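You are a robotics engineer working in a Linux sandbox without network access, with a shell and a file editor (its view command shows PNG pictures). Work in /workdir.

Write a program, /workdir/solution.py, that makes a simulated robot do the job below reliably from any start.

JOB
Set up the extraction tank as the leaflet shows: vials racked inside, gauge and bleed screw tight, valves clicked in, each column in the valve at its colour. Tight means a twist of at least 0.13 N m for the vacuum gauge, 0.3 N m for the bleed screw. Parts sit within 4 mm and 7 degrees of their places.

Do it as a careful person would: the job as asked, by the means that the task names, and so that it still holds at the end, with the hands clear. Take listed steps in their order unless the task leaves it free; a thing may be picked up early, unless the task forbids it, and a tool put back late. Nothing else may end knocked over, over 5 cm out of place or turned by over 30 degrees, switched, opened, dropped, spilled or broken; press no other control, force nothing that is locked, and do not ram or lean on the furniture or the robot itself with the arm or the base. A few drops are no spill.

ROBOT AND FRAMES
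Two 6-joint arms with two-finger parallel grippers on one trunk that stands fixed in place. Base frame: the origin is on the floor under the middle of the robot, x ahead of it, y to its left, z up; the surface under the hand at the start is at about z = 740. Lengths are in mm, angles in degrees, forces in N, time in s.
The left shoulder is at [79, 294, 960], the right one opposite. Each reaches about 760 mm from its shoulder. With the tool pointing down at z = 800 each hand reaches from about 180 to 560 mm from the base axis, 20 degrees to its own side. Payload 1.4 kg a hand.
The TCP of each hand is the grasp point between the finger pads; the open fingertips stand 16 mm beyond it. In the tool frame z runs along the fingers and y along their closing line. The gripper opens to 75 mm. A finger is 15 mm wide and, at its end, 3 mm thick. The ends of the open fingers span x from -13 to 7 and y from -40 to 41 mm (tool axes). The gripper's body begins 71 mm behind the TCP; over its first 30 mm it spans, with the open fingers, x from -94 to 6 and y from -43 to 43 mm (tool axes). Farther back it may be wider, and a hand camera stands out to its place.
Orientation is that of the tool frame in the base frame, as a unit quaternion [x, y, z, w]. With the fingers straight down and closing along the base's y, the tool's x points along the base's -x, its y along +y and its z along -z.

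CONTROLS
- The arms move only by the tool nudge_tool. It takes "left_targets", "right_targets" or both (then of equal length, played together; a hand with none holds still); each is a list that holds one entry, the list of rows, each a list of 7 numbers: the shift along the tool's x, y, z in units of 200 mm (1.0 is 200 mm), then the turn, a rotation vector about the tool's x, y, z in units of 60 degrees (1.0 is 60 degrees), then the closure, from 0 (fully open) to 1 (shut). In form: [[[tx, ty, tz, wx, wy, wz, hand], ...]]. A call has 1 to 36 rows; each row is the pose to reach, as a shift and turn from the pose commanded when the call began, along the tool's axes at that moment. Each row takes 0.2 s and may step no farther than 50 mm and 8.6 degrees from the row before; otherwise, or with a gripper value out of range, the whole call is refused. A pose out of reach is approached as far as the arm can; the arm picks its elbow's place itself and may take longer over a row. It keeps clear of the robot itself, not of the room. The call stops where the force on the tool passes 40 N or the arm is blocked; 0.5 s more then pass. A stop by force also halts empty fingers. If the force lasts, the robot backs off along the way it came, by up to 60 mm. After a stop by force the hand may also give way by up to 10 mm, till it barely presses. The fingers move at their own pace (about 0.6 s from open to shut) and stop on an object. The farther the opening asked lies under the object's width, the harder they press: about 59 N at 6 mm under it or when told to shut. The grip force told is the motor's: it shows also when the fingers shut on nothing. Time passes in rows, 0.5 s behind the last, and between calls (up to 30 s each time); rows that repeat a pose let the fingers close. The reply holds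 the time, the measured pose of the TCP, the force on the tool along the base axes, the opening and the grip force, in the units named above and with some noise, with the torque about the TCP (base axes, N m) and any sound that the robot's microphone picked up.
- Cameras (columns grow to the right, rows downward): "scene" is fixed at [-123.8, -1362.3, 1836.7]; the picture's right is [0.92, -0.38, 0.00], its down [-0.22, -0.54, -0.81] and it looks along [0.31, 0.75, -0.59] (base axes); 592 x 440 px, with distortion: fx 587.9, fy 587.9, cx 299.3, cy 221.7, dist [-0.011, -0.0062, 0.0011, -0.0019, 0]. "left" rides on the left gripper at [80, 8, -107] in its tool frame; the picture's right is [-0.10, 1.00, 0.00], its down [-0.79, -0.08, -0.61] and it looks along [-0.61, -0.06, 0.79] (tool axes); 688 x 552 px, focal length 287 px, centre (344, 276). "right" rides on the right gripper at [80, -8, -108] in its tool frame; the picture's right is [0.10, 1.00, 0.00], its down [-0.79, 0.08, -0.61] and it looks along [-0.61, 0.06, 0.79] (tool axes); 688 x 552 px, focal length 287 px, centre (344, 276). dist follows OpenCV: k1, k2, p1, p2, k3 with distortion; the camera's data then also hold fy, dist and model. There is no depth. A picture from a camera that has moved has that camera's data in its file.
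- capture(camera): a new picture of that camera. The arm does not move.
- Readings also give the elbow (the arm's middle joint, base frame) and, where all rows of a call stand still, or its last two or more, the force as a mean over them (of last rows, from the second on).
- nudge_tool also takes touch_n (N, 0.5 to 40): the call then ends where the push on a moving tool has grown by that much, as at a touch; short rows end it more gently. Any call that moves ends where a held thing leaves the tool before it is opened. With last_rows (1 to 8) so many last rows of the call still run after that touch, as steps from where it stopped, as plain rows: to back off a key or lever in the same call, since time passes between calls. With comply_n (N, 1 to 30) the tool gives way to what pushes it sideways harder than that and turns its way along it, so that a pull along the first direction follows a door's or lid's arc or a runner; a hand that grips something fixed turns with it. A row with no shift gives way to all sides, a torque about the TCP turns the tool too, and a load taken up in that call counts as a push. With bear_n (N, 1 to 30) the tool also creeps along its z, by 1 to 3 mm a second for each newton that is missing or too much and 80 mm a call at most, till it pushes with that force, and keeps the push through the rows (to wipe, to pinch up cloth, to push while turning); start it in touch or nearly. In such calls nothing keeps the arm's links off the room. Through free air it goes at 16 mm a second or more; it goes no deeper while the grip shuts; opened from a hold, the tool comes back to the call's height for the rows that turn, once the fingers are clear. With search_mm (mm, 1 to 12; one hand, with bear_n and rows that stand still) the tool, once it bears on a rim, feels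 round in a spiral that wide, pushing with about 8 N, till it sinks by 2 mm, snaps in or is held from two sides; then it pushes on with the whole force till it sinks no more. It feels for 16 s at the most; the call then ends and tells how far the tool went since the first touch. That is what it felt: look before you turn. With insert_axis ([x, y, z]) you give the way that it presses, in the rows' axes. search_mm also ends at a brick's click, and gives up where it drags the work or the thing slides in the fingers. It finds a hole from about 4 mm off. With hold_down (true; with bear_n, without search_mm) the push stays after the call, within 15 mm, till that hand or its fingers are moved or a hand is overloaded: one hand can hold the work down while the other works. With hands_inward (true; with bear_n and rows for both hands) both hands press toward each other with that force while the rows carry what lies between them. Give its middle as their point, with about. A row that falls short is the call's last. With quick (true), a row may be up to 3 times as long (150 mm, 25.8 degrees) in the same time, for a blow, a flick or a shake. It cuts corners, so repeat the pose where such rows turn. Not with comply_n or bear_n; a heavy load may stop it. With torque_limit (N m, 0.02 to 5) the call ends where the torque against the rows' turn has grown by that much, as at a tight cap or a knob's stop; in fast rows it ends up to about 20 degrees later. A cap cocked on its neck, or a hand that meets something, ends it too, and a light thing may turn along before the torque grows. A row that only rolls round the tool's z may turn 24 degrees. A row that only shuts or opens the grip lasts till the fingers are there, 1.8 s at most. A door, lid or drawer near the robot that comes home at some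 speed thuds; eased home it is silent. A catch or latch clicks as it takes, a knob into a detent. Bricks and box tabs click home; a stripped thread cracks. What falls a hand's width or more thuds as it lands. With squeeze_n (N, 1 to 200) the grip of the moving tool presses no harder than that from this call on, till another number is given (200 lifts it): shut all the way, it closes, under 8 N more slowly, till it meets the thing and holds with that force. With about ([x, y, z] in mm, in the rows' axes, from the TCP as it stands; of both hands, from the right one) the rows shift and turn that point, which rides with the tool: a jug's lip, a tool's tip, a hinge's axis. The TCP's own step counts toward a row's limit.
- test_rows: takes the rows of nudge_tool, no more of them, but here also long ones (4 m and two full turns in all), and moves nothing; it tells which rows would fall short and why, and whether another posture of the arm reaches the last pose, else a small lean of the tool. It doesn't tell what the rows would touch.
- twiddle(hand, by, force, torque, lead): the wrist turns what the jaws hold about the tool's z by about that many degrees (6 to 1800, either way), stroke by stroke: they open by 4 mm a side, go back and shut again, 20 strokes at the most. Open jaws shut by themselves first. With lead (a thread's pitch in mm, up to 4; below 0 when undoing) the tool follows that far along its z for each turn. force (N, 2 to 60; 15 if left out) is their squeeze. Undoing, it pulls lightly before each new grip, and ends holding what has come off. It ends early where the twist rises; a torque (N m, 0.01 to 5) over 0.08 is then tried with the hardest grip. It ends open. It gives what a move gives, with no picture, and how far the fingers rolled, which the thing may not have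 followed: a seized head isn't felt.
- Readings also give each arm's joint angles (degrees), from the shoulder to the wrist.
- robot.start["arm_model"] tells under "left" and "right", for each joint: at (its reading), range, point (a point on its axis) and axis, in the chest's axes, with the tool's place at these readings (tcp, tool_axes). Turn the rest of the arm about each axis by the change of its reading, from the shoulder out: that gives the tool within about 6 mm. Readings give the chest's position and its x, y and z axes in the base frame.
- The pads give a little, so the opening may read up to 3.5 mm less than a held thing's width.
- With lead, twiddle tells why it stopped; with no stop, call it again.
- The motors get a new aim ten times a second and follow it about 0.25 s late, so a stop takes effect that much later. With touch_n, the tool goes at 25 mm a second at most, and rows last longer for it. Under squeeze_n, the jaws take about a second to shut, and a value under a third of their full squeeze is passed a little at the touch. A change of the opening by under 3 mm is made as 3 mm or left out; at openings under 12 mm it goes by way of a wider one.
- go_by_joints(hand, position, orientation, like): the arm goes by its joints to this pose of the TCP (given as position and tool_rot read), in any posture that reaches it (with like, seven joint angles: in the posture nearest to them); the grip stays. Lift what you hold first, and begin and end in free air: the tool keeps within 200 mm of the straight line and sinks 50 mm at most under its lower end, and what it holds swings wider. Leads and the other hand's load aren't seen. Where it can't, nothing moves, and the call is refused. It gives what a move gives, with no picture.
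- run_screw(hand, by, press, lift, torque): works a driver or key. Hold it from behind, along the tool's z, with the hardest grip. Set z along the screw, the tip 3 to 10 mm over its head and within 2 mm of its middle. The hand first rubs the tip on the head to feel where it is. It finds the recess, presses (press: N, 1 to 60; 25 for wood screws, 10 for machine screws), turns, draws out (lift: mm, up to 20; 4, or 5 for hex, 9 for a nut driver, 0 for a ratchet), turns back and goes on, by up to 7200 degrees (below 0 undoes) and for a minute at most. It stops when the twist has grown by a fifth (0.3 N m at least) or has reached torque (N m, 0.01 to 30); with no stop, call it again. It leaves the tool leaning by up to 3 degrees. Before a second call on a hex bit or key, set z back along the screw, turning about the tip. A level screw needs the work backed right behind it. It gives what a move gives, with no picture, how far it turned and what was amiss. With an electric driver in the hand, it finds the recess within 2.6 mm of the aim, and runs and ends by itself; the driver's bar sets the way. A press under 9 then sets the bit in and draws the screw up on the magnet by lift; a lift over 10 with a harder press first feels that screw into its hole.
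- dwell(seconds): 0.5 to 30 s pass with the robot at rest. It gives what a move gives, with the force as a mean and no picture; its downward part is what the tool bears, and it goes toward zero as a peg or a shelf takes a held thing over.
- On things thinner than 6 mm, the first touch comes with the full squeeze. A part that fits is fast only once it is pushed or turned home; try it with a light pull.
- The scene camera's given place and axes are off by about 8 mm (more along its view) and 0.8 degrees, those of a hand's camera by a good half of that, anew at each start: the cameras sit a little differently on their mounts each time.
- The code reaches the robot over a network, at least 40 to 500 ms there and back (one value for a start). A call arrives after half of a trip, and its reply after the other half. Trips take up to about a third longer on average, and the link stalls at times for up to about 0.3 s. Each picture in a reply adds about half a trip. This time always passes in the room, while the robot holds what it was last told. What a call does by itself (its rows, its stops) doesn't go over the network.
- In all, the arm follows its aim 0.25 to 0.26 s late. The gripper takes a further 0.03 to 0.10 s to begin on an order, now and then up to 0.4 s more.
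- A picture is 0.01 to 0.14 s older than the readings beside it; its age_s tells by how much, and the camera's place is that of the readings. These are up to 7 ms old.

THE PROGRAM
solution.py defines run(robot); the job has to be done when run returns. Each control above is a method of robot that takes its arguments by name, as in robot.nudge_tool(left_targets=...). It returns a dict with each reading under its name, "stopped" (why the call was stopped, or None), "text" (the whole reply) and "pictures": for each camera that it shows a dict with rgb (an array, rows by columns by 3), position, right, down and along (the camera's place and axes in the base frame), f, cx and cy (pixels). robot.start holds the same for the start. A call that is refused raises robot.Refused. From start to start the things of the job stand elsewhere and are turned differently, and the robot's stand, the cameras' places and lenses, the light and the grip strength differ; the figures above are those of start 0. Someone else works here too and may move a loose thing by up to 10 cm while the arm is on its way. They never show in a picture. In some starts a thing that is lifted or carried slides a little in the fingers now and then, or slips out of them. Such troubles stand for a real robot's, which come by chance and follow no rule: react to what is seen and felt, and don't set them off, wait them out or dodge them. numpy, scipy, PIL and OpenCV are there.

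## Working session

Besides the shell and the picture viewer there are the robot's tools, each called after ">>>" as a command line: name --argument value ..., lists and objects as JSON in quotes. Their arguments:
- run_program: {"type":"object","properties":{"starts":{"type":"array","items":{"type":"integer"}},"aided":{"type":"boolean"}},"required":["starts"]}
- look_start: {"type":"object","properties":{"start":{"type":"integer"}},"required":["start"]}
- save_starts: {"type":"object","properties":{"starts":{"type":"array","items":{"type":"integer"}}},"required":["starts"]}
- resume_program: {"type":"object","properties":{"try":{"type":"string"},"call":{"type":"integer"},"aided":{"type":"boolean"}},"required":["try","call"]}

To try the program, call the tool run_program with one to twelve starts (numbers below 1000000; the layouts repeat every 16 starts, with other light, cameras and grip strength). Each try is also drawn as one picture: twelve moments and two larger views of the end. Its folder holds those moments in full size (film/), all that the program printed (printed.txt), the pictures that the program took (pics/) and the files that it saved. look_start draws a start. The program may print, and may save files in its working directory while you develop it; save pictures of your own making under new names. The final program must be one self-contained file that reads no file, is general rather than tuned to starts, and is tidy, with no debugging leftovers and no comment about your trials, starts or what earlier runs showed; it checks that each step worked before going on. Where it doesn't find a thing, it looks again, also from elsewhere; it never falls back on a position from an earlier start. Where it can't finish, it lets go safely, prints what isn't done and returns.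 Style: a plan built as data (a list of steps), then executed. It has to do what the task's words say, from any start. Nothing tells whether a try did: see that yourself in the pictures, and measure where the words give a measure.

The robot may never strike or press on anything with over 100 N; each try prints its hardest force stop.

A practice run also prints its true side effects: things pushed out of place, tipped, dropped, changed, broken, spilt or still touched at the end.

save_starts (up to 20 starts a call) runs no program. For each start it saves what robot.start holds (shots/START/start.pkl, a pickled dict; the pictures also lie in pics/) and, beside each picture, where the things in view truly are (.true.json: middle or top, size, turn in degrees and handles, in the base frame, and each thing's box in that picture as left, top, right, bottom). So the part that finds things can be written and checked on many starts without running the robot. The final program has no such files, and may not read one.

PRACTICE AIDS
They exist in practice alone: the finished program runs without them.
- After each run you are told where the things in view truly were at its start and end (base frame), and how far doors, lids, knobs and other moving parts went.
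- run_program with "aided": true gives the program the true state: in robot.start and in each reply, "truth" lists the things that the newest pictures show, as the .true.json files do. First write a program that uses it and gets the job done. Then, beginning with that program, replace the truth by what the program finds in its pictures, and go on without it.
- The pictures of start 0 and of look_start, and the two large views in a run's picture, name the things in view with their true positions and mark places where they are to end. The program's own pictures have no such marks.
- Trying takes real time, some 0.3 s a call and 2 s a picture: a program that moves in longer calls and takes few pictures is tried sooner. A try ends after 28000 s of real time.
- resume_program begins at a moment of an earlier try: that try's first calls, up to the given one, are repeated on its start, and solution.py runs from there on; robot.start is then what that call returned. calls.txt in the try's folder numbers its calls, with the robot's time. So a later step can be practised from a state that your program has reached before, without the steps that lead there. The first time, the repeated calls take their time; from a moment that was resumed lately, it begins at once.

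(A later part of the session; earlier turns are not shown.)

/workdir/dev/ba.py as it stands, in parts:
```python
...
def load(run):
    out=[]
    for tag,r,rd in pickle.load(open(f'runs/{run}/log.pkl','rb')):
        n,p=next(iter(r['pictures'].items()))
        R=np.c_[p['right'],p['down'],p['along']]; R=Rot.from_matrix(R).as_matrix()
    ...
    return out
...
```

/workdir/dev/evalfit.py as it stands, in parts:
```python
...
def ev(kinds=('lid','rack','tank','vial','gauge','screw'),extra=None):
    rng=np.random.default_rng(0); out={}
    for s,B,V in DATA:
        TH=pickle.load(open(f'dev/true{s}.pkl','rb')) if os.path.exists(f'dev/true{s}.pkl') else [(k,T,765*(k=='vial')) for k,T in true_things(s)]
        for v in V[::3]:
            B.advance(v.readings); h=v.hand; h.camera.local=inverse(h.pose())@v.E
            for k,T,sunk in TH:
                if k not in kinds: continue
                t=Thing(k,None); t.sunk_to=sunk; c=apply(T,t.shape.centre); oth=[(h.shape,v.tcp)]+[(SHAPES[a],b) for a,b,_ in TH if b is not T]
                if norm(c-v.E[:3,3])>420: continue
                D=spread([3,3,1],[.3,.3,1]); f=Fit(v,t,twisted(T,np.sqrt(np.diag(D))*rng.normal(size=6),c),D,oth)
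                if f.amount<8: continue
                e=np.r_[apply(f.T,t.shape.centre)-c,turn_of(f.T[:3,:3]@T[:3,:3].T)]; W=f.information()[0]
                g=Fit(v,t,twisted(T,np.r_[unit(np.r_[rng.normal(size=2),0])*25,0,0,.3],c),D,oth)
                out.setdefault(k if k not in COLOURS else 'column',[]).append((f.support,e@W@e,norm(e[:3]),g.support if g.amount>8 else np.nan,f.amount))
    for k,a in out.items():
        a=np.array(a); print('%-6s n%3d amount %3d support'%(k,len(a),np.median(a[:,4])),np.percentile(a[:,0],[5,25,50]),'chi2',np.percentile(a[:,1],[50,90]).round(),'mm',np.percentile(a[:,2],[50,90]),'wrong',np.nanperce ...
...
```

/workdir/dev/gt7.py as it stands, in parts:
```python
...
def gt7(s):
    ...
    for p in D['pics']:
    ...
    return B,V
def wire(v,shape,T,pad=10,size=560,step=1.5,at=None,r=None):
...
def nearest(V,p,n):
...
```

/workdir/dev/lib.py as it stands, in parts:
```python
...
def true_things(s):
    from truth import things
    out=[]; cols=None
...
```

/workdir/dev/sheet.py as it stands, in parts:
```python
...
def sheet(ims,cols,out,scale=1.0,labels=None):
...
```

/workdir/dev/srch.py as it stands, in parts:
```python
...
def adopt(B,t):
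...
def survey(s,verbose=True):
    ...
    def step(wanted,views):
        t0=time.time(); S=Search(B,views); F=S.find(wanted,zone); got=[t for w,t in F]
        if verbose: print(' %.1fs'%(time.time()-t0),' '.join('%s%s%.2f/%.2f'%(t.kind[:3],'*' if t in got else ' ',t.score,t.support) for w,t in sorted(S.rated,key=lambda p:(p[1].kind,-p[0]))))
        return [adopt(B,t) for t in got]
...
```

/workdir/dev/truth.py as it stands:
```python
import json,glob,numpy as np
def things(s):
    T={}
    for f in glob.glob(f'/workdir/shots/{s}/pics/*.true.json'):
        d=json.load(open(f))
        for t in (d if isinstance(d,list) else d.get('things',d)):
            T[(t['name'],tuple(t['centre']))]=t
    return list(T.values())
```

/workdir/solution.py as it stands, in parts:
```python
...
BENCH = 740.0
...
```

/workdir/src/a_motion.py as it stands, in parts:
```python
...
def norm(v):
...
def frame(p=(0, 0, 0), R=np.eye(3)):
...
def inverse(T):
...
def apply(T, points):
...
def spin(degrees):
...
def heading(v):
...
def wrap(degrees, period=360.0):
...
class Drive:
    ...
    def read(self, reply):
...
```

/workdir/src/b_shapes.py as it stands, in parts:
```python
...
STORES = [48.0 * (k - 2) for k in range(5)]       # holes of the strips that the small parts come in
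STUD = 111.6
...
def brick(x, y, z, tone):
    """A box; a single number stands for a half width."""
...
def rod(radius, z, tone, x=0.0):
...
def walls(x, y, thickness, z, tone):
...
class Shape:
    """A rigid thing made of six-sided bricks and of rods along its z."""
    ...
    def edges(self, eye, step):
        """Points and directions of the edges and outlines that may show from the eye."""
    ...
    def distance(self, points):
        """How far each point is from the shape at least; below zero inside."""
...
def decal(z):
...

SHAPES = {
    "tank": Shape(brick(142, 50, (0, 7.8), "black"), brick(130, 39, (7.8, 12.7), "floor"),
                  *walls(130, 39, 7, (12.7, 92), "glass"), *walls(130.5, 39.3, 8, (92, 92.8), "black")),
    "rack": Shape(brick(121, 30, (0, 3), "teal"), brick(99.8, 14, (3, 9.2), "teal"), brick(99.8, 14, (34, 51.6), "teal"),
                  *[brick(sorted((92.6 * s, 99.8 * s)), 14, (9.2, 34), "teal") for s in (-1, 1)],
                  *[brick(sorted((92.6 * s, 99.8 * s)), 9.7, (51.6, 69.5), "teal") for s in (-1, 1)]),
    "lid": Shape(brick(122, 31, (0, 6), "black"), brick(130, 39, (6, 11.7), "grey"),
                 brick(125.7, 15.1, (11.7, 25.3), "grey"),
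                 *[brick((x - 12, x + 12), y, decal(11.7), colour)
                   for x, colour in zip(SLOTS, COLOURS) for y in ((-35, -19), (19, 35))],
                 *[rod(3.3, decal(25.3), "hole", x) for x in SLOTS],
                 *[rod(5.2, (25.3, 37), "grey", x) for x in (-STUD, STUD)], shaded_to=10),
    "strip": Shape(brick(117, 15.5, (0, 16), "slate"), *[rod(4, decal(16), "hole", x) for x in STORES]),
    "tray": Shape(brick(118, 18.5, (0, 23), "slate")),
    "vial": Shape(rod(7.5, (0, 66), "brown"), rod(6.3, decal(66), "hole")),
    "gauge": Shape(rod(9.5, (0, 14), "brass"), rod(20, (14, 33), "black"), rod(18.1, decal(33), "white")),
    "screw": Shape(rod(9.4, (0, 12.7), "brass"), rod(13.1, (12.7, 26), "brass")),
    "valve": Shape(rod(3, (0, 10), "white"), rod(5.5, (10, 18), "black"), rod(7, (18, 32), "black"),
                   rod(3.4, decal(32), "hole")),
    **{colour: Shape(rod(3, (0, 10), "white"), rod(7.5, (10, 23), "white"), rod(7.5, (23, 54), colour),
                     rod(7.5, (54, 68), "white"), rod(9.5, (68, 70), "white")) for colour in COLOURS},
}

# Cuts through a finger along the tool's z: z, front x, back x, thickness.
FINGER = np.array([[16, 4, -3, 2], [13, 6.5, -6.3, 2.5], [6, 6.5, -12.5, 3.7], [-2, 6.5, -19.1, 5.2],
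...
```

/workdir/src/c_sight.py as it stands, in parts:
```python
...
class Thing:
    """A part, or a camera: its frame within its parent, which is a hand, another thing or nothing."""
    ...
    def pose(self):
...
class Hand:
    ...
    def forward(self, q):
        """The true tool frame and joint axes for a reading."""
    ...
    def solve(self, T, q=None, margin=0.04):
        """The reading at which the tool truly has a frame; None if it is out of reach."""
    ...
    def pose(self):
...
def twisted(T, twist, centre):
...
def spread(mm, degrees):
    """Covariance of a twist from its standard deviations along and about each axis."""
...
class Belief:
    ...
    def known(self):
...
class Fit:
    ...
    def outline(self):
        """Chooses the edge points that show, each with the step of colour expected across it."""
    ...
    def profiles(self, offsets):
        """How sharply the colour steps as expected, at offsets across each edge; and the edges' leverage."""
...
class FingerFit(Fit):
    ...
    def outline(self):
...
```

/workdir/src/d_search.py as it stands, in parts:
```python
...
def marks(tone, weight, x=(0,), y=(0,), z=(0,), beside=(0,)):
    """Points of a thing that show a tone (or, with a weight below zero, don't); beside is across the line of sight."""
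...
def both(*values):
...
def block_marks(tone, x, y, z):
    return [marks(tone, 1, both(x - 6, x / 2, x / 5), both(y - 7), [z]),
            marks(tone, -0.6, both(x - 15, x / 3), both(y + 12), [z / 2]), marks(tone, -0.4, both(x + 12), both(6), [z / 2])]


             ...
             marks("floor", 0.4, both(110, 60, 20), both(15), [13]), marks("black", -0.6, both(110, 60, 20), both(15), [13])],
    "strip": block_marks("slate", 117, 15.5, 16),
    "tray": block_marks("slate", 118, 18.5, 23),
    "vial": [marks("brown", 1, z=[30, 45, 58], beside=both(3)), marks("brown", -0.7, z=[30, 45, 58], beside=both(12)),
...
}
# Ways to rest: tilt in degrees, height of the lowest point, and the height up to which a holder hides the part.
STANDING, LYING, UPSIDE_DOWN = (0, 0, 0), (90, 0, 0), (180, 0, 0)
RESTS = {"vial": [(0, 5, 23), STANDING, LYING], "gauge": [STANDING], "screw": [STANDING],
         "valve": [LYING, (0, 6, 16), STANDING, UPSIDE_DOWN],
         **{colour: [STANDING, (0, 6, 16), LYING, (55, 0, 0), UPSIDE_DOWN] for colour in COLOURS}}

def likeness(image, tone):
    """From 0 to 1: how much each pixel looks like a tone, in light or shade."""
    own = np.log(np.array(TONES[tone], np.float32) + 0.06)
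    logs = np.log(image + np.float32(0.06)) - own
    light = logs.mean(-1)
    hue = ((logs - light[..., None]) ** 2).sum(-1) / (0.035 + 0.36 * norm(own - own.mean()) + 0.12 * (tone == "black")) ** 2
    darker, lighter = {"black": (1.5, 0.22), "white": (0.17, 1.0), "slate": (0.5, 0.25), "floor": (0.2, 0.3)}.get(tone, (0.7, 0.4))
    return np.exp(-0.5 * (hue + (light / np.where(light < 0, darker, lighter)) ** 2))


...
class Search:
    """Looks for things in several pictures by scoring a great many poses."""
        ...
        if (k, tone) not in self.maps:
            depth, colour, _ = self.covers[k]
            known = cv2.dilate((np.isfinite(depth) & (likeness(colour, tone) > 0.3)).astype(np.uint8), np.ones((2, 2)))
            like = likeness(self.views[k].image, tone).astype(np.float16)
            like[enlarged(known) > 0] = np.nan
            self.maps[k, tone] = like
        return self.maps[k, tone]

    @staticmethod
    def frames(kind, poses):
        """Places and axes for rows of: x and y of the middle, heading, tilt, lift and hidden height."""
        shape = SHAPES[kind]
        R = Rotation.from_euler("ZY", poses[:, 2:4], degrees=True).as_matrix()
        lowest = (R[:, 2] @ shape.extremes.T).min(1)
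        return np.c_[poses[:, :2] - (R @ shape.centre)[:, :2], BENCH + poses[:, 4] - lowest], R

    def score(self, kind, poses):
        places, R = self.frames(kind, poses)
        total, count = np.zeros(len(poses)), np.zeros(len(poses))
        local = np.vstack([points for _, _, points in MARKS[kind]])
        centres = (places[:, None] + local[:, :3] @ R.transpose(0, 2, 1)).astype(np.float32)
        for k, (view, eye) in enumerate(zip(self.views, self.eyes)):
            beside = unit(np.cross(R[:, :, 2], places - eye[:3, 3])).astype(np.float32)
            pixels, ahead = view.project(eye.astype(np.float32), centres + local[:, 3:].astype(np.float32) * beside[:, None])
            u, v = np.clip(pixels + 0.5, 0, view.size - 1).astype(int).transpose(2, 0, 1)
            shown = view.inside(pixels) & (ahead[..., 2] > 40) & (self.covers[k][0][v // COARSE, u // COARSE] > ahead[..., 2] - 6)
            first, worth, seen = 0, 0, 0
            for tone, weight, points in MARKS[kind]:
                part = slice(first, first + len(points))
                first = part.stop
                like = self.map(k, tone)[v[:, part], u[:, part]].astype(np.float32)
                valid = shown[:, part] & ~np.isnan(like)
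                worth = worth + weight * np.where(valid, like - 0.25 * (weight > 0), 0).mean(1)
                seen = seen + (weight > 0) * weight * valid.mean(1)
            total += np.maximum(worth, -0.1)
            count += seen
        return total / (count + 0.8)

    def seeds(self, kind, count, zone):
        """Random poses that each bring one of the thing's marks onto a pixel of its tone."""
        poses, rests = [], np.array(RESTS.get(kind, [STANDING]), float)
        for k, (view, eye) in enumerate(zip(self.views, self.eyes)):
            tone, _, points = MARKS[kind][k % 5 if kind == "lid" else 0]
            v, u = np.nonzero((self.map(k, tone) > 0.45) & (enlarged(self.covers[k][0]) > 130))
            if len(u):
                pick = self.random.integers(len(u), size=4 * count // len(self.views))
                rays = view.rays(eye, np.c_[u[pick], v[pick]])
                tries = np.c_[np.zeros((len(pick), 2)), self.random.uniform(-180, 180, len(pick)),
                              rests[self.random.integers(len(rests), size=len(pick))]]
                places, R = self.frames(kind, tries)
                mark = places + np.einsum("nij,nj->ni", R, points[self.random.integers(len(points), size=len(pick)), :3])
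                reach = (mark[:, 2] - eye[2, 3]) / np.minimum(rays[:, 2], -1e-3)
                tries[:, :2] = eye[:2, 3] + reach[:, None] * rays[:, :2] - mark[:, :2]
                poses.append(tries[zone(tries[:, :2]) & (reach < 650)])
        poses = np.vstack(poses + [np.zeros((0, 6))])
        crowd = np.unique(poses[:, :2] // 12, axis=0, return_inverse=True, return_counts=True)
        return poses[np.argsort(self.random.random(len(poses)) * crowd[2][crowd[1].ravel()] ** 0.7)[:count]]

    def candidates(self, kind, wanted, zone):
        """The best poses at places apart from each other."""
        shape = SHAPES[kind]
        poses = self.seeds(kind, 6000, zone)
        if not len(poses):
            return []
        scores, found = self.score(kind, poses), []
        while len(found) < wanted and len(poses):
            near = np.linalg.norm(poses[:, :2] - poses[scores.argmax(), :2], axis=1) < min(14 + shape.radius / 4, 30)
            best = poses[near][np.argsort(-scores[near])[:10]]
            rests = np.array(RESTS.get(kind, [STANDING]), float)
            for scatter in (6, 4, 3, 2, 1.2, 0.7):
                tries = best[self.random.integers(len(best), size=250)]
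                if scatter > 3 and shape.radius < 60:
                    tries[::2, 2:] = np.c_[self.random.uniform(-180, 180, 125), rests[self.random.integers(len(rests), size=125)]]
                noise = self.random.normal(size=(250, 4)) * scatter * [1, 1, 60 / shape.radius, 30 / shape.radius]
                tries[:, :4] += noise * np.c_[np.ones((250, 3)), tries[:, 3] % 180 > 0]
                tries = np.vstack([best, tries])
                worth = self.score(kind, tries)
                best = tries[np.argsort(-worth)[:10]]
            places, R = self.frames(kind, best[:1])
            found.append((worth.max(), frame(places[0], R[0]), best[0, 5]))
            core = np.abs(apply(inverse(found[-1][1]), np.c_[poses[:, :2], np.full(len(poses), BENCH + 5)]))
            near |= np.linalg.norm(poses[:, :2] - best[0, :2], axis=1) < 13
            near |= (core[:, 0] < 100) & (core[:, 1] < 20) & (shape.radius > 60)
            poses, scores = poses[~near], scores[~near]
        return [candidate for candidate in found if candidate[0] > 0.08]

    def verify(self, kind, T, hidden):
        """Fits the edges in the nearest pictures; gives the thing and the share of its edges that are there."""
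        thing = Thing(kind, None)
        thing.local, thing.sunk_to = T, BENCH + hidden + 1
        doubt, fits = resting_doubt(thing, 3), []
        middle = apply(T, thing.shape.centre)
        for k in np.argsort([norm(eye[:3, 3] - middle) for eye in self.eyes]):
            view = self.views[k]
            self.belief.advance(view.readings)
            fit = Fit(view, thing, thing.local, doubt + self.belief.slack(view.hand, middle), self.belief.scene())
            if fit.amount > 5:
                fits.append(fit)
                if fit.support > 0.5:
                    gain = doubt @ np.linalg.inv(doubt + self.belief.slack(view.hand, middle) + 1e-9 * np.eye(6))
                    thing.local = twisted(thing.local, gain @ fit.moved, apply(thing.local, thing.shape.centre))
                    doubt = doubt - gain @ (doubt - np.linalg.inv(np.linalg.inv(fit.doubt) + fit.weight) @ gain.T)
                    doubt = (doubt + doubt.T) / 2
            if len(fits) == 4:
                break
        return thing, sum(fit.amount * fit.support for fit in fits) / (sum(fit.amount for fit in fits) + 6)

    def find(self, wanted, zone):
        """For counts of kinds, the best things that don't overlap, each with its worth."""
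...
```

```bash
cd /workdir; export OPENBLAS_NUM_THREADS=1; python3 - <<'E'
s=open('/workdir/src/d_search.py').read()
s=s.replace('''(0.035 + 0.36 * norm(own - own.mean()) + 0.12 * (tone == "black")) ** 2''','''(0.012 + 0.4 * norm(own - own.mean()) + SLOPPY.get(tone, 0)) ** 2''')
s=s.replace('''def likeness(''','''SLOPPY = {"black": 0.14, "white": 0.05, "floor": 0.02}


def likeness(''')
s=s.replace('''"strip": block_marks("slate", 117, 15.5, 16),''','''"strip": block_marks("slate", 117, 15.5, 16) + [marks("black", 0.3, STORES, z=[16])],''')
s=s.replace('''"tray": block_marks("slate", 118, 18.5, 23),''','''"tray": block_marks("slate", 118, 18.5, 23) + [marks("brown", 0.3, STORES, z=[30])],''')
s=s.replace("both(x - 6, x / 2, x / 5), both(y - 7)","both(x - 6, 0.62 * x, x / 5), both(y - 6)")
open('/workdir/src/d_search.py','w').write(s)
E
python3 dev/srch.py 0 1 2 3 5 | cut -c1-420
```

```text
== 0
 0.4s lid*0.40/0.87 lid 0.14/0.35 lid 0.15/0.31
 4.2s rac*0.45/0.78 rac 0.27/0.78 rac 0.10/0.26 str*0.35/0.59 str*0.27/0.59 str 0.12/0.36 tan*0.37/0.89 tan 0.17/0.39 tan 0.16/0.37 tra*0.13/0.48
 6.8s blu*0.45/0.88 blu 0.58/0.54 blu 0.51/0.47 gau*0.57/0.85 gau 0.27/0.26 gau 0.26/0.20 gre*0.35/0.81 gre 0.48/0.58 gre 0.54/0.40 pur*0.57/0.52 pur 0.43/0.37 pur 0.52/0.25 red*0.29/0.89 red 0.58/0.46 red 0.50/0.38 scr*0.28/0.88 scr 0.31/0.08 scr 0.21/0.16 val*0.50/0.92 val*0.52/0.88 val*0.39/0.86 val*0.44/0.80 val*0.44/0.58 val 0.34/0.38 val 0.27/0.40 val 0.33/0.32 val 0.28/0.11 via*0.49/0.88 via*0.48/0.87 via*0.44
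 off [  6.2 -30.5   0.6] lid:0.5 tan(590,-158,787) rac(348,-176,773) str(411,36,746) str(388,104,746) tra(404,-373,752) val(508,36,760) gau(487,-521,756) val(328,-12,745) via(385,-374,775) via(433,-374,776) blu:9.2 via(337,-375,775) via(481,-373,776) val(364,35,760) val(461,37,757) red(408,155,774) via(530,-372,776) gre(605,60,775) scr(507,-434,753) pur(441,-226,743) val(288,-40,746) yel(295,166,774)
== 1
 0.4s lid*0.38/0.89 lid 0.13/0.70 lid 0.16/0.14
 4.2s rac*0.46/0.84 rac 0.21/0.29 rac 0.19/0.28 str*0.31/0.72 str*0.11/0.47 str 0.09/0.33 tan*0.38/0.87 tan 0.20/0.45 tan 0.18/0.03 tra 0.09/0.42
 6.4s blu*0.42/0.86 blu 0.27/0.34 blu 0.28/0.24 gau*0.47/0.90 gau 0.19/0.17 gau 0.16/0.13 gre*0.30/0.84 gre 0.30/0.84 gre 0.30/0.84 pur*0.30/0.64 pur 0.30/0.63 red*0.36/0.88 red 0.25/0.47 red 0.18/0.34 scr*0.29/0.86 scr 0.21/0.20 val*0.59/0.89 val*0.54/0.91 val*0.53/0.90 val*0.48/0.89 val*0.46/0.62 val 0.36/0.37 val 0.34/0.27 val 0.28/0.29 val 0.25/0.11 via*0.50/0.88 via 0.50/0.87 via*0.57/0.68 via*0.39/0.86 via 0.49
 off [5.4 7.  0.1] lid:0.5 rac:1.3 tan:1.5 str(498,-10,746) str(413,42,746) val(595,-14,760) val:1.9 val(526,-60,745) via:2.4 val(368,-76,745) gau:2.2 blu:9.7 via:3.0 via:2.7 red:2.4 via:3.0 via:2.9 gre:3.0 scr:2.4 val(485,-58,744) yel:3.4 pur:3.0
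== 2
 0.4s lid*0.39/0.88 lid 0.18/0.38 lid 0.15/0.39
 4.3s rac*0.45/0.78 rac 0.28/0.33 rac 0.27/0.33 str*0.21/0.73 str*0.24/0.71 str 0.18/0.35 tan*0.29/0.91 tan 0.20/0.26 tan 0.17/0.15 tra*0.25/0.70 tra 0.08/0.34
 6.7s blu*0.41/0.90 blu 0.32/0.18 blu 0.26/0.16 gau*0.53/0.92 gau 0.20/0.14 gau 0.24/0.10 gre*0.45/0.89 gre 0.41/0.67 gre 0.08/0.66 pur*0.46/0.85 pur 0.26/0.42 pur 0.13/0.50 red*0.34/0.91 red 0.12/0.54 scr 0.34/0.14 scr 0.23/0.21 scr 0.18/0.07 val*0.53/0.92 val*0.40/0.90 val*0.32/0.87 val*0.31/0.49 val 0.35/0.33 val 0.31/0.34 val 0.25/0.32 val 0.31/0.15 val 0.26/0.15 via*0.46/0.89 via*0.46/0.87 via*0.51/0.76 via*0.46
 off [11.3 -1.4 -0. ] lid:0.5 rac:1.4 tan:0.6 tra(325,-208,751) str(316,170,746) str(316,242,747) val(390,132,745) gau:3.1 via:5.3 gre:3.1 via:4.0 pur:3.0 blu:4.3 val(474,164,746) via:2.4 via:4.8 via:5.0 red:2.3 val(268,171,761) val(306,199,746)
== 3
 0.4s lid*0.36/0.96 lid 0.24/0.46 lid 0.12/0.05
 4.2s rac*0.46/0.83 rac 0.32/0.51 rac 0.12/0.25 str*0.20/0.66 str 0.16/0.37 tan*0.30/0.85 tan 0.19/0.24 tan 0.11/0.09 tra*0.17/0.69 tra 0.09/0.17
 6.5s blu*0.25/0.91 blu 0.25/0.27 blu 0.30/0.16 gau*0.38/0.83 gau 0.22/0.17 gau 0.20/0.13 gre*0.24/0.91 gre 0.24/0.91 gre 0.20/0.75 pur*0.25/0.91 pur 0.21/0.67 pur 0.10/0.61 red*0.30/0.92 red 0.12/0.43 scr*0.18/0.95 scr 0.23/0.17 scr 0.16/0.08 val*0.47/0.92 val*0.36/0.77 val*0.53/0.59 val*0.34/0.53 val 0.33/0.38 val 0.32/0.30 val 0.29/0.27 val 0.32/0.17 val 0.25/0.21 via*0.34/0.89 via*0.33/0.73 via*0.28/0.78 via 0.32
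 off [2.8 1.3 0.6] lid:0.5 rac:1.3 tan:1.5 str(315,170,747) tra(314,-211,752) val(304,134,746) via:2.4 red:1.5 gau:1.4 pur:3.5 blu:6.6 gre:2.4 scr:0.6 val(363,170,760) val(472,197,746) via:1.8 via:2.4 via:0.9 via:2.3 val:5.2
== 5
 0.4s lid*0.40/0.89 lid 0.15/0.20 lid 0.15/0.11
 4.2s rac*0.48/0.78 rac 0.23/0.30 rac 0.21/0.12 str*0.34/0.76 str*0.20/0.49 str 0.13/0.38 tan*0.37/0.85 tan 0.20/0.20 tan 0.17/0.04 tra*0.19/0.75
 6.7s blu*0.32/0.90 blu 0.22/0.31 blu 0.31/0.17 gau*0.44/0.79 gau 0.32/0.21 gau 0.20/0.20 gre*0.36/0.90 gre 0.36/0.89 gre 0.27/0.70 pur*0.42/0.80 pur 0.41/0.79 pur 0.14/0.63 red*0.34/0.86 red 0.19/0.37 red 0.23/0.29 scr*0.40/0.79 scr 0.15/0.22 scr 0.15/0.16 val*0.54/0.92 val*0.50/0.88 val*0.49/0.83 val*0.54/0.74 val*0.35/0.92 val 0.43/0.58 val 0.25/0.40 val 0.22/0.38 val 0.25/0.33 via*0.49/0.91 via*0.48/0.86 via*0.47
 off [-0.9 -2.7  0.6] lid:0.5 rac:1.4 tan:0.9 str(464,19,746) tra(439,-377,752) str(474,81,746) val:1.3 via:2.6 val(370,-29,745) via:2.1 via:2.1 via:2.1 val(519,-21,745) via:2.1 val(440,-17,745) val(692,31,745) gre:0.6 gau:3.7 pur:10.3 blu:0.9 red:0.7 scr:1.9
```

```bash
cd /workdir; export OPENBLAS_NUM_THREADS=1; python3 - <<'E'
s=open('/workdir/src/d_search.py').read()
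a=s.index('    def candidates('); b=s.index('    def verify(')
s=s[:a]+'''    def varied(self, kind, poses, mm):
        """Poses near the given ones; when the scatter is wide, some small things get another way to rest."""
        shape, rests, count = SHAPES[kind], np.array(RESTS.get(kind, [STANDING]), float), len(poses)
        poses, noise = poses.copy(), self.random.normal(size=(count, 5)) * mm
        if mm > 3 and shape.radius < 60:
            poses[::2, 2:] = np.c_[self.random.uniform(-180, 180, count), rests[self.random.integers(len(rests), size=count)]][::2]
        along = np.radians(poses[:, 2])
        poses[:, :2] += noise[:, :2] + 2 * (shape.radius > 60) * noise[:, 4:] * np.c_[np.cos(along), np.sin(along)]
        poses[:, 2] += noise[:, 2] * 60 / shape.radius
        poses[:, 3] += noise[:, 3] * 30 / shape.radius * (poses[:, 3] % 180 > 0)
        return poses

    def candidates(self, kind, wanted, zone):
        """The best poses at places apart from each other."""
        shape = SHAPES[kind]
        poses = self.seeds(kind, 4000, zone)
        if not len(poses):
            return []
        scores = self.score(kind, poses)
        for mm in (6, 5, 4, 3, 2, 1.4, 1):
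            order = np.argsort(-scores)
            poses, scores = poses[order], scores[order]
            free, groups = np.ones(len(poses), bool), []
            while free.any() and len(groups) < (3 if mm > 4 else 1) * wanted:
                offsets = poses[:, :2] - poses[free.argmax(), :2]
                if shape.radius > 60:
                    offsets = offsets @ spin(poses[free.argmax(), 2])[:2, :2] * [0.12, 0.6]
                near = free & (np.linalg.norm(offsets, axis=1) < 13 + 0.2 * shape.radius * (shape.radius < 60))
                groups.append(np.resize(np.flatnonzero(near)[:6], 60 if mm > 4 else 150))
                free &= ~near
            tries = self.varied(kind, poses[np.concatenate(groups)], mm)
            poses, scores = np.vstack([poses, tries]), np.r_[scores, self.score(kind, tries)]
        best = [group[0] for group in groups if scores[group[0]] > 0.06]
        return [(scores[k], frame(*(a[0] for a in self.frames(kind, poses[[k]]))), poses[k, 5]) for k in best]

'''+s[b:]
s=s.replace('''                places, R = self.frames(kind, tries)
''','''                tries[::2, 2] = 90 * np.round(tries[::2, 2] / 90) + wrap(tries[::2, 2], 90) / 4
                places, R = self.frames(kind, tries)
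''')
open('/workdir/src/d_search.py','w').write(s)
E
cat >> dev/gt7.py <<'E'
def fixcams(B,V):
    adv=B.advance; by={id(v.readings):v for v in V}
    def advance(r):
        adv(r); v=by[id(r)]; v.hand.camera.local=inverse(v.tcp)@v.E; v.hand.cache=(v.hand.q.tobytes()+v.hand.errors.tobytes(),(v.tcp,*v.hand.forward(v.hand.q)[1:]))
    B.advance=advance; B.cov[:]=0
    for v in V: v.eye=(lambda v=v:v.E)
    B.slack=lambda h,p:spread(.7,.15)
E
cat > dev/t.py <<'E'
from gt7 import *
import srch,time
for s in (0,6,8):
    B,V=gt7(s); fixcams(B,V)
    for k,T in true_things(s):
        if k in('lid','rack','tank'): B.put(B.add(k),T,spread(.1,.01))
    for wanted in ({'strip':2,'tray':1},{'vial':5,'gauge':1,'screw':1,'valve':5,**{c:1 for c in COLOURS}}):
        t0=time.time(); S=Search(B,V[::3]); got=[t for w,t in S.find(wanted,srch.zone)]
        print(' %.1fs'%(time.time()-t0),' '.join('%s%s%.2f/%.2f'%(t.kind[:3],'*' if t in got else ' ',t.score,t.support) for w,t in sorted(S.rated,key=lambda p:(p[1].kind,-p[0])) if t.support>.3))
        for t in got: srch.adopt(B,t)
    print([(t.kind,*apply(t.local,t.shape.centre).round().astype(int).tolist(),round(t.local[2,2],1)) for t in B.known()[3:]])
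    pickle.dump([(t.kind,t.local,t.sunk_to) for t in B.known()],open(f'dev/true{s}.pkl','wb'))
E
python3 dev/t.py | sed 's/np.float64//g'
```

```text
 3.9s str*0.26/0.76 str*0.35/0.46 tra*0.18/0.67
 9.2s blu*0.30/0.66 blu 0.23/0.53 blu 0.19/0.46 gau*0.56/0.87 gau 0.23/0.87 gre*0.47/0.86 pur*0.40/0.77 red*0.18/0.80 red 0.07/0.63 scr*0.25/0.86 scr 0.22/0.35 val*0.56/0.86 val*0.51/0.88 val*0.50/0.89 val*0.45/0.82 val*0.35/0.74 val 0.48/0.60 val 0.18/0.44 val 0.17/0.41 via*0.59/0.87 via*0.50/0.87 via*0.45/0.90 via*0.45/0.87 via*0.41/0.90 via 0.22/0.60 via 0.21/0.59 via 0.22/0.54 via 0.19/0.40 yel*0.40/0.91 yel 0.29/0.85 yel 0.20/0.51
[('strip', 390, 138, 748, (1.0)), ('tray', 435, -340, 752, (1.0)), ('strip', 413, 71, 748, (1.0)), ('vial', 338, -341, 778, (1.0)), ('gauge', 487, -489, 756, (1.0)), ('valve', 330, 22, 747, (0.0)), ('valve', 509, 71, 762, (1.0)), ('valve', 279, -4, 747, (-0.0)), ('vial', 386, -340, 778, (1.0)), ('vial', 529, -339, 778, (1.0)), ('green', 608, 94, 775, (1.0)), ('vial', 434, -340, 778, (1.0)), ('yellow', 298, 203, 775, (1.0)), ('vial', 481, -339, 778, (1.0)), ('valve', 461, 71, 762, (1.0)), ('purple', 395, 142, 775, (1.0)), ('screw', 507, -401, 753, (1.0)), ('valve', 366, 70, 761, (1.0)), ('red', 411, 190, 775, (1.0)), ('blue', 406, 228, 775, (1.0))]
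 3.8s str*0.28/0.83 str*0.35/0.58 str 0.11/0.37 tra*0.21/0.66 tra 0.06/0.68
 9.5s blu*0.50/0.81 blu 0.32/0.58 blu 0.41/0.42 gau*0.50/0.85 gau 0.30/0.32 gre*0.39/0.75 gre 0.30/0.43 gre 0.25/0.40 pur*0.38/0.88 red*0.40/0.86 red 0.23/0.70 red 0.24/0.45 scr*0.32/0.94 scr 0.29/0.39 val*0.60/0.87 val*0.52/0.89 val*0.50/0.82 val*0.49/0.67 val 0.38/0.58 val 0.33/0.47 val 0.33/0.42 val 0.28/0.41 val 0.23/0.39 via*0.54/0.90 via*0.48/0.84 via*0.50/0.81 via*0.51/0.80 via*0.49/0.81 via 0.27/0.72 via 0.27/0.51 via 0.21/0.55 via 0.22/0.46 yel*0.33/0.89 yel 0.29/0.66
[('strip', 412, 141, 748, (1.0)), ('strip', 411, 69, 748, (1.0)), ('tray', 415, -312, 752, (1.0)), ('valve', 408, 17, 746, (0.0)), ('vial', 319, -312, 778, (1.0)), ('valve', 593, 72, 746, (-0.1)), ('gauge', 470, -482, 756, (1.0)), ('valve', 413, 69, 762, (1.0)), ('vial', 368, -312, 778, (1.0)), ('vial', 462, -313, 778, (1.0)), ('vial', 511, -312, 778, (1.0)), ('blue', 350, 193, 747, (0.0)), ('vial', 414, -313, 778, (1.0)), ('screw', 481, -401, 753, (1.0)), ('purple', 417, 146, 775, (1.0)), ('red', 562, 183, 775, (1.0)), ('yellow', 318, 148, 775, (1.0)), ('valve', 299, 23, 748, (-0.1)), ('green', 587, 234, 775, (1.0))]
 3.9s str*0.21/0.73 str*0.11/0.63 tra*0.19/0.56
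 9.5s blu*0.38/0.70 blu 0.46/0.46 blu 0.31/0.48 gau*0.41/0.86 gre*0.51/0.92 gre 0.19/0.68 pur*0.51/0.88 pur 0.25/0.44 red*0.36/0.85 red 0.25/0.78 red 0.22/0.71 scr*0.37/0.82 scr 0.21/0.34 val*0.48/0.91 val*0.44/0.91 val*0.48/0.72 val*0.49/0.68 val*0.49/0.56 val 0.39/0.39 val 0.39/0.36 via*0.50/0.80 via*0.49/0.80 via*0.51/0.76 via*0.49/0.69 via*0.46/0.63 yel*0.31/0.76 yel 0.27/0.50 yel 0.20/0.43
[('strip', 363, 119, 748, (1.0)), ('tray', 365, -262, 752, (1.0)), ('strip', 363, 190, 748, (1.0)), ('green', 464, 197, 775, (1.0)), ('purple', 365, 192, 781, (1.0)), ('valve', 337, 74, 746, (-0.0)), ('valve', 421, 78, 746, (-0.1)), ('vial', 318, -263, 774, (1.0)), ('vial', 268, -261, 778, (1.0)), ('vial', 461, -262, 778, (1.0)), ('gauge', 411, -378, 756, (1.0)), ('valve', 269, 123, 756, (1.0)), ('red', 455, 273, 775, (1.0)), ('screw', 390, -317, 753, (1.0)), ('vial', 412, -263, 778, (1.0)), ('valve', 600, 185, 747, (0.1)), ('vial', 365, -262, 778, (1.0)), ('blue', 383, 252, 775, (1.0)), ('yellow', 280, 250, 775, (1.0)), ('valve', 534, 209, 746, (-0.1))]
```

```bash
cd /workdir; export OPENBLAS_NUM_THREADS=1; python3 - <<'E'
s=open('/workdir/src/d_search.py').read()
a=s.index('# Ways to rest'); b=s.index('SLOPPY =')
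s=s[:a]+'''TILTS = {"vial": [0, 0, 90], "valve": [90, 90, 0, 180], **{colour: [0, 0, 90, 90, 55, 180] for colour in COLOURS}}
HOLDERS = {"strip": (6, 16), "tray": (5, 23)}     # the heights of a hole's floor and of its mouth
'''+s[b:]
a=s.index('    @staticmethod\n    def frames'); b=s.index('    def score(')
s=s[:a]+'''    def frames(self, kind, poses):
        """Places, axes and hidden heights for rows of x and y of the middle, heading and tilt."""
        shape, levels = SHAPES[kind], np.zeros((len(poses), 2))
        for holder in self.belief.known():
            if holder.kind in HOLDERS and shape.radius < 60:
                over = holder.shape.distance(apply(inverse(holder.pose()), np.c_[poses[:, :2], levels[:, 0] + BENCH + 8])) < 0
                levels[over & (poses[:, 3] == 0)] = HOLDERS[holder.kind]
        R = Rotation.from_euler("ZY", poses[:, 2:], degrees=True).as_matrix()
        lowest = (R[:, 2] @ shape.extremes.T).min(1)
        return np.c_[poses[:, :2] - (R @ shape.centre)[:, :2], BENCH + levels[:, 0] - lowest], R, levels[:, 1]

'''+s[b:]
s=s.replace("places, R = self.frames(","places, R, _ = self.frames(")
s=s.replace("poses, rests = [], np.array(RESTS.get(kind, [STANDING]), float)","poses = []")
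s=s.replace("rests[self.random.integers(len(rests), size=len(pick))]]","self.random.choice(TILTS.get(kind, [0]), len(pick))]")
s=s.replace("np.zeros((0, 6))","np.zeros((0, 4))")
s=s.replace("shape, rests, count = SHAPES[kind], np.array(RESTS.get(kind, [STANDING]), float), len(poses)","shape, count = SHAPES[kind], len(poses)")
s=s.replace("rests[self.random.integers(len(rests), size=count)]][::2]","self.random.choice(TILTS.get(kind, [0]), count)][::2]")
s=s.replace("        return [(scores[k], frame(*(a[0] for a in self.frames(kind, poses[[k]]))), poses[k, 5]) for k in best]","        return [(scores[k], frame(place, R), hidden) for k, place, R, hidden in zip(best, *self.frames(kind, poses[best]))] if best else []")
open('/workdir/src/d_search.py','w').write(s)
E
python3 dev/t.py >/dev/null
cat > dev/dims2.py <<'E'
from gt7 import *
import lib
from scipy.spatial import cKDTree
P0=dict(tb=7.8,fx=130,fy=39,fz=12.7,rx=130.5,ry=39.3,rw=8,rz=92.8,
 kb=3,kx=99.8,ky=14,kl=9.2,ku0=34,ku1=51.6,kt=92.6,kty=9.7,ktz=69.5,kh=9.5,
 l1=11.7,bx=125.7,by=15.1,bz=25.3,pw=12,p0=19,p1=35,port=3.3,stud=111.6,sr=5.2,sz=37,
 vr=7.5,vh=6.3,vz=66,gn=9.5,gz=14,gr=20,gd=18.1,sn=9.4,sz1=12.7,sr2=13.1,
 ax=117,ay=15.5,az=16,ah=4,ux=118,uy=18.5,uz=23,
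 w0=3,w1=5.5,w2=7,wz1=10,wz2=18,wz3=32,wh=3.4,c0=3,c1=7.5,c2=9.5,cz1=10,cz2=23,cz3=54,cz4=68,cb=7.5)
def build(p):
    g=types.SimpleNamespace(**p)
    return {"tank": Shape(brick(142, 50, (0, g.tb), "black"), brick(g.fx, g.fy, (g.tb, g.fz), "floor"), *walls(g.rx, g.ry, g.rw, (g.rz-.5, g.rz), "black")),
    "rack": Shape(brick(121, 30, (0, g.kb), "teal"), brick(g.kx, g.ky, (g.kb, g.kl), "teal"), brick(g.kx, g.ky, (g.ku0, g.ku1), "teal"),
                  *[brick(sorted((g.kt * s, g.kx * s)), g.ky, (g.kl, g.ku0), "teal") for s in (-1, 1)],
                  *[brick(sorted((g.kt * s, g.kx * s)), g.kty, (g.ku1, g.ktz), "teal") for s in (-1, 1)]),
    "lid": Shape(brick(122, 31, (0, 6), "black"), brick(130, 39, (6, g.l1), "grey"), brick(g.bx, g.by, (g.l1, g.bz), "grey"),
                 *[brick((x - g.pw, x + g.pw), y, decal(g.l1), colour) for x, colour in zip(SLOTS, COLOURS) for y in ((-g.p1, -g.p0), (g.p0, g.p1))],
                 *[rod(g.port, decal(g.bz), "hole", x) for x in SLOTS], *[rod(g.sr, (g.bz, g.sz), "grey", x) for x in (-g.stud, g.stud)],shaded_to=10),
    "strip": Shape(brick(g.ax, g.ay, (0, g.az), "slate"), *[rod(g.ah, decal(g.az), "hole", x) for x in STORES]),
    "tray": Shape(brick(g.ux, g.uy, (0, g.uz), "slate")),
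    "vial": Shape(rod(g.vr, (0, g.vz), "brown"), rod(g.vh, decal(g.vz), "hole")),
    "gauge": Shape(rod(g.gn, (0, g.gz), "brass"), rod(g.gr, (g.gz, 33), "black"), rod(g.gd, decal(33), "white")),
    "screw": Shape(rod(g.sn, (0, g.sz1), "brass"), rod(g.sr2, (g.sz1, 26), "brass")),
    "valve": Shape(rod(g.w0, (0, g.wz1), "white"), rod(g.w1, (g.wz1, g.wz2), "black"), rod(g.w2, (g.wz2, g.wz3), "black"), rod(g.wh, decal(g.wz3), "hole")),
    **{c: Shape(rod(g.c0, (0, g.cz1), "white"), rod(g.c1, (g.cz1, g.cz2), "white"), rod(g.cb, (g.cz2, g.cz3), c), rod(g.c1, (g.cz3, g.cz4), "white"), rod(g.c2, (g.cz4, 70), "white")) for c in COLOURS}}
p=dict(P0); names=list(p); N=len(names); runs=[]
for s in (0,6,8):
    B,V=gt7(s); TH=[]
    for k,T,sunk in pickle.load(open(f'dev/true{s}.pkl','rb')):
        t=Thing(k,None); t.sunk_to=sunk; t.up=T[2,2]>.95
        t.local=frame([*T[:2,3],740+(0 if sunk<745 else 5 if k=='vial' else 6)],spin(heading(T[:3,0]))) if t.up else T; TH.append(t)
    runs.append((s,V[::2],TH))
for it in range(5):
    S=build(p); dS={n:build({**p,n:p[n]+.01}) for n in names}; HH=np.eye(N)/4; gg=np.array([P0[n]-p[n] for n in names])/4; back=[]; errs={}
    for s,V,TH in runs:
        for t in TH: t.shape=S[t.kind]
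        for t in TH:
            H=np.zeros((N+6,N+6)); g=np.zeros(N+6); H[N:,N:]=np.diag([.01,.01,1e6,1e9,1e9,10] if t.up else [.01,.01,.01,10,10,10])
            mine=[m for m,n in enumerate(names) if not np.array_equal(dS[n][t.kind].extremes,t.shape.extremes)]
            for v in V:
                f=Fit.__new__(Fit); f.view,f.thing,f.eye,f.T=v,t,v.E,t.pose(); f.others=[(v.hand.shape,v.tcp)]+[(u.shape,u.pose()) for u in TH if u is not t]
                if norm(f.T[:3,3]-v.E[:3,3])>380 or not f.outline(): continue
                off=np.arange(-4,4.01,.25); st,lev=f.profiles(off); win=(2,1.5,1,.8,.8)[it]
                k=np.clip((st*np.exp(-.5*(off/(1.5*win))**2)).argmax(1),1,len(off)-2); rr=np.arange(len(k))
                for _ in range(6): k=np.clip(k+np.where(np.maximum(st[rr,k+1],st[rr,k-1])>st[rr,k],np.sign(st[rr,k+1]-st[rr,k-1]),0).astype(int),1,len(off)-2)
                e=off[k]; w=np.clip((st[rr,k]-.12)/(.14*f.size),0,1)*f.worth/(1+(e/win)**2)**2/4; errs.setdefault(t.kind,[]).extend(np.abs(e[w>.02]))
                J=np.zeros((len(e),N+6)); J[:,N:]=lev; eye=apply(inverse(f.T),v.E[:3,3]); step=norm(apply(f.T,t.shape.centre)-v.E[:3,3])/v.focal*(2.2 if t.shape.radius<60 else 5)
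                E0=t.shape.edges(eye,step)[0]; idx=cKDTree(E0).query(f.points)[1]
                for m in mine:
                    E1=dS[names[m]][t.kind].edges(eye,step)[0]
                    if len(E1)==len(E0): J[:,m]=(((E1-E0)[idx]/.01@f.T[:3,:3].T)*lev[:,:3]).sum(1)
                H+=J.T@(w[:,None]*J); g+=J.T@(w*e)
            A=np.linalg.inv(H[N:,N:]); HH+=H[:N,:N]-H[:N,N:]@A@H[N:,:N]; gg+=g[:N]-H[:N,N:]@A@g[N:]; back.append((t,A,H[N:,:N],g[N:]))
    d=np.linalg.solve(HH,gg)*(it>0)
    for n,x in zip(names,d): p[n]+=x
    for t,A,Hx,g in back: t.local=twisted(t.local,A@(g-Hx@d),apply(t.local,t.shape.centre))
print({k:round(float(np.mean(v)),2) for k,v in errs.items()}); print({k:round(float(v),1) for k,v in p.items()})
for s,V,TH in runs: pickle.dump([(t.kind,t.local,t.sunk_to) for t in TH],open(f'dev/true{s}.pkl','wb'))
E
time python3 dev/dims2.py
```

```text
{'tank': 0.29, 'rack': 0.37, 'lid': 0.26, 'strip': 0.37, 'tray': 0.3, 'vial': 0.48, 'valve': 0.37, 'green': 0.33, 'purple': 0.47, 'screw': 0.35, 'red': 0.37, 'blue': 0.46, 'yellow': 0.15, 'gauge': 0.24}
{'tb': 6.8, 'fx': 130.3, 'fy': 39.0, 'fz': 12.7, 'rx': 130.5, 'ry': 39.2, 'rw': 7.5, 'rz': 92.7, 'kb': 2.6, 'kx': 99.8, 'ky': 14.0, 'kl': 9.3, 'ku0': 31.9, 'ku1': 51.7, 'kt': 92.4, 'kty': 9.5, 'ktz': 69.1, 'kh': 9.5, 'l1': 11.9, 'bx': 126.0, 'by': 15.2, 'bz': 25.6, 'pw': 11.9, 'p0': 19.0, 'p1': 34.8, 'port': 3.3, 'stud': 111.5, 'sr': 4.7, 'sz': 36.8, 'vr': 7.3, 'vh': 6.3, 'vz': 65.8, 'gn': 9.5, 'gz': 14.7, 'gr': 19.9, 'gd': 18.2, 'sn': 9.0, 'sz1': 13.4, 'sr2': 12.8, 'ax': 117.8, 'ay': 15.9, 'az': 14.0, 'ah': 3.8, 'ux': 117.6, 'uy': 18.9, 'uz': 24.4, 'w0': 3.2, 'w1': 5.7, 'w2': 7.3, 'wz1': 9.0, 'wz2': 16.9, 'wz3': 30.6, 'wh': 4.0, 'c0': 3.0, 'c1': 7.3, 'c2': 9.6, 'cz1': 10.0, 'cz2': 22.9, 'cz3': 54.6, 'cz4':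 67.6, 'cb': 7.3}
real	0m39.464s
user	0m39.274s
sys	0m0.176s
```

```bash
cd /workdir; export OPENBLAS_NUM_THREADS=1; python3 - <<'E'
s=open('src/b_shapes.py').read()
a=s.index('SHAPES = {'); b=s.index('# Cuts through a finger')
s=s[:a]+'''SHAPES = {
    "tank": Shape(brick(142, 50, (0, 7), "black"), brick(130.2, 39, (7, 12.7), "floor"),
                  *walls(130, 39, 7, (12.7, 92), "glass"), *walls(130.4, 39.2, 7.5, (92, 92.7), "black")),
    "rack": Shape(brick(121, 30, (0, 2.8), "teal"), brick(99.8, 14, (2.8, 9.2), "teal"), brick(99.8, 14, (32, 51.7), "teal"),
                  *[brick(sorted((92.4 * s, 99.8 * s)), 14, (9.2, 32), "teal") for s in (-1, 1)],
                  *[brick(sorted((92.4 * s, 99.8 * s)), 9.6, (51.7, 69.3), "teal") for s in (-1, 1)]),
    "lid": Shape(brick(122, 31, (0, 6), "black"), brick(130, 39, (6, 11.9), "grey"), brick(126, 15.1, (11.9, 25.6), "grey"),
                 *[brick((x - 12, x + 12), y, decal(11.9), colour)
                   for x, colour in zip(SLOTS, COLOURS) for y in ((-35, -19), (19, 35))],
                 *[rod(3.3, decal(25.6), "hole", x) for x in SLOTS],
                 *[rod(4.8, (25.6, 37), "grey", x) for x in (-STUD, STUD)], shaded_to=10),
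    "strip": Shape(brick(117.8, 16, (0, 14), "slate"), *[rod(3.8, decal(14), "hole", x) for x in STORES]),
    "tray": Shape(brick(117.8, 19, (0, 24.3), "slate")),
    "vial": Shape(rod(7.4, (0, 66), "brown"), rod(6.3, decal(66), "hole")),
    "gauge": Shape(rod(9.3, (0, 14.5), "brass"), rod(20, (14.5, 33), "black"), rod(18.2, decal(33), "white")),
    "screw": Shape(rod(9.1, (0, 13.3), "brass"), rod(13, (13.3, 26), "brass")),
    "valve": Shape(rod(3.1, (0, 9), "white"), rod(5.7, (9, 17), "black"), rod(7.3, (17, 31), "black"),
                   rod(4, decal(31), "hole")),
    **{colour: Shape(rod(3, (0, 10), "white"), rod(7.4, (10, 23), "white"), rod(7.4, (23, 54.5), colour),
                     rod(7.4, (54.5, 67.7), "white"), rod(9.6, (67.7, 70), "white")) for colour in COLOURS},
}

'''+s[b:]
open('src/b_shapes.py','w').write(s)
s=open('src/d_search.py').read()
s=s.replace('{"strip": (6, 16), "tray": (5, 23)}','{"strip": (6, 14), "tray": (5, 24)}').replace('117, 15.5, 16) + [marks("black", 0.3, STORES, z=[16])]','118, 16, 14) + [marks("black", 0.3, STORES, z=[14])]').replace('118, 18.5, 23','118, 19, 24')
open('src/d_search.py','w').write(s)
E
cat > dev/t.py <<'E'
from gt7 import *
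from truth import things
print({(str(t['size']),str(t['foot_top_z'])) for s in range(16) for t in things(s) if t['name']=='flow valve'})
ims=[]
for s in (0,6):
    B,V=gt7(s); TH=pickle.load(open(f'dev/true{s}.pkl','rb'))
    sel=[(k,T) for k,T,u in TH if k=='valve'][:3]+[(k,T) for k,T,u in TH if k==('purple' if s==0 else 'blue')]
    for k,T in sel:
        c=SHAPES[k].centre; ims+=[wire(v,SHAPES[k],T,at=c,r=24 if k=='valve' else 44,size=400) for v in nearest(V,apply(T,c),2)]
sheet(ims,4,'v/a.png')
E
python3 dev/t.py
```

```text
{('[14.0, 14.0, 32.0]', '[740.0, 754.0]'), ('[14.0, 14.0, 32.0]', '[746.0, 778.0]'), ('[14.0, 14.0, 32.0]', '[737.0, 757.0]')}
```

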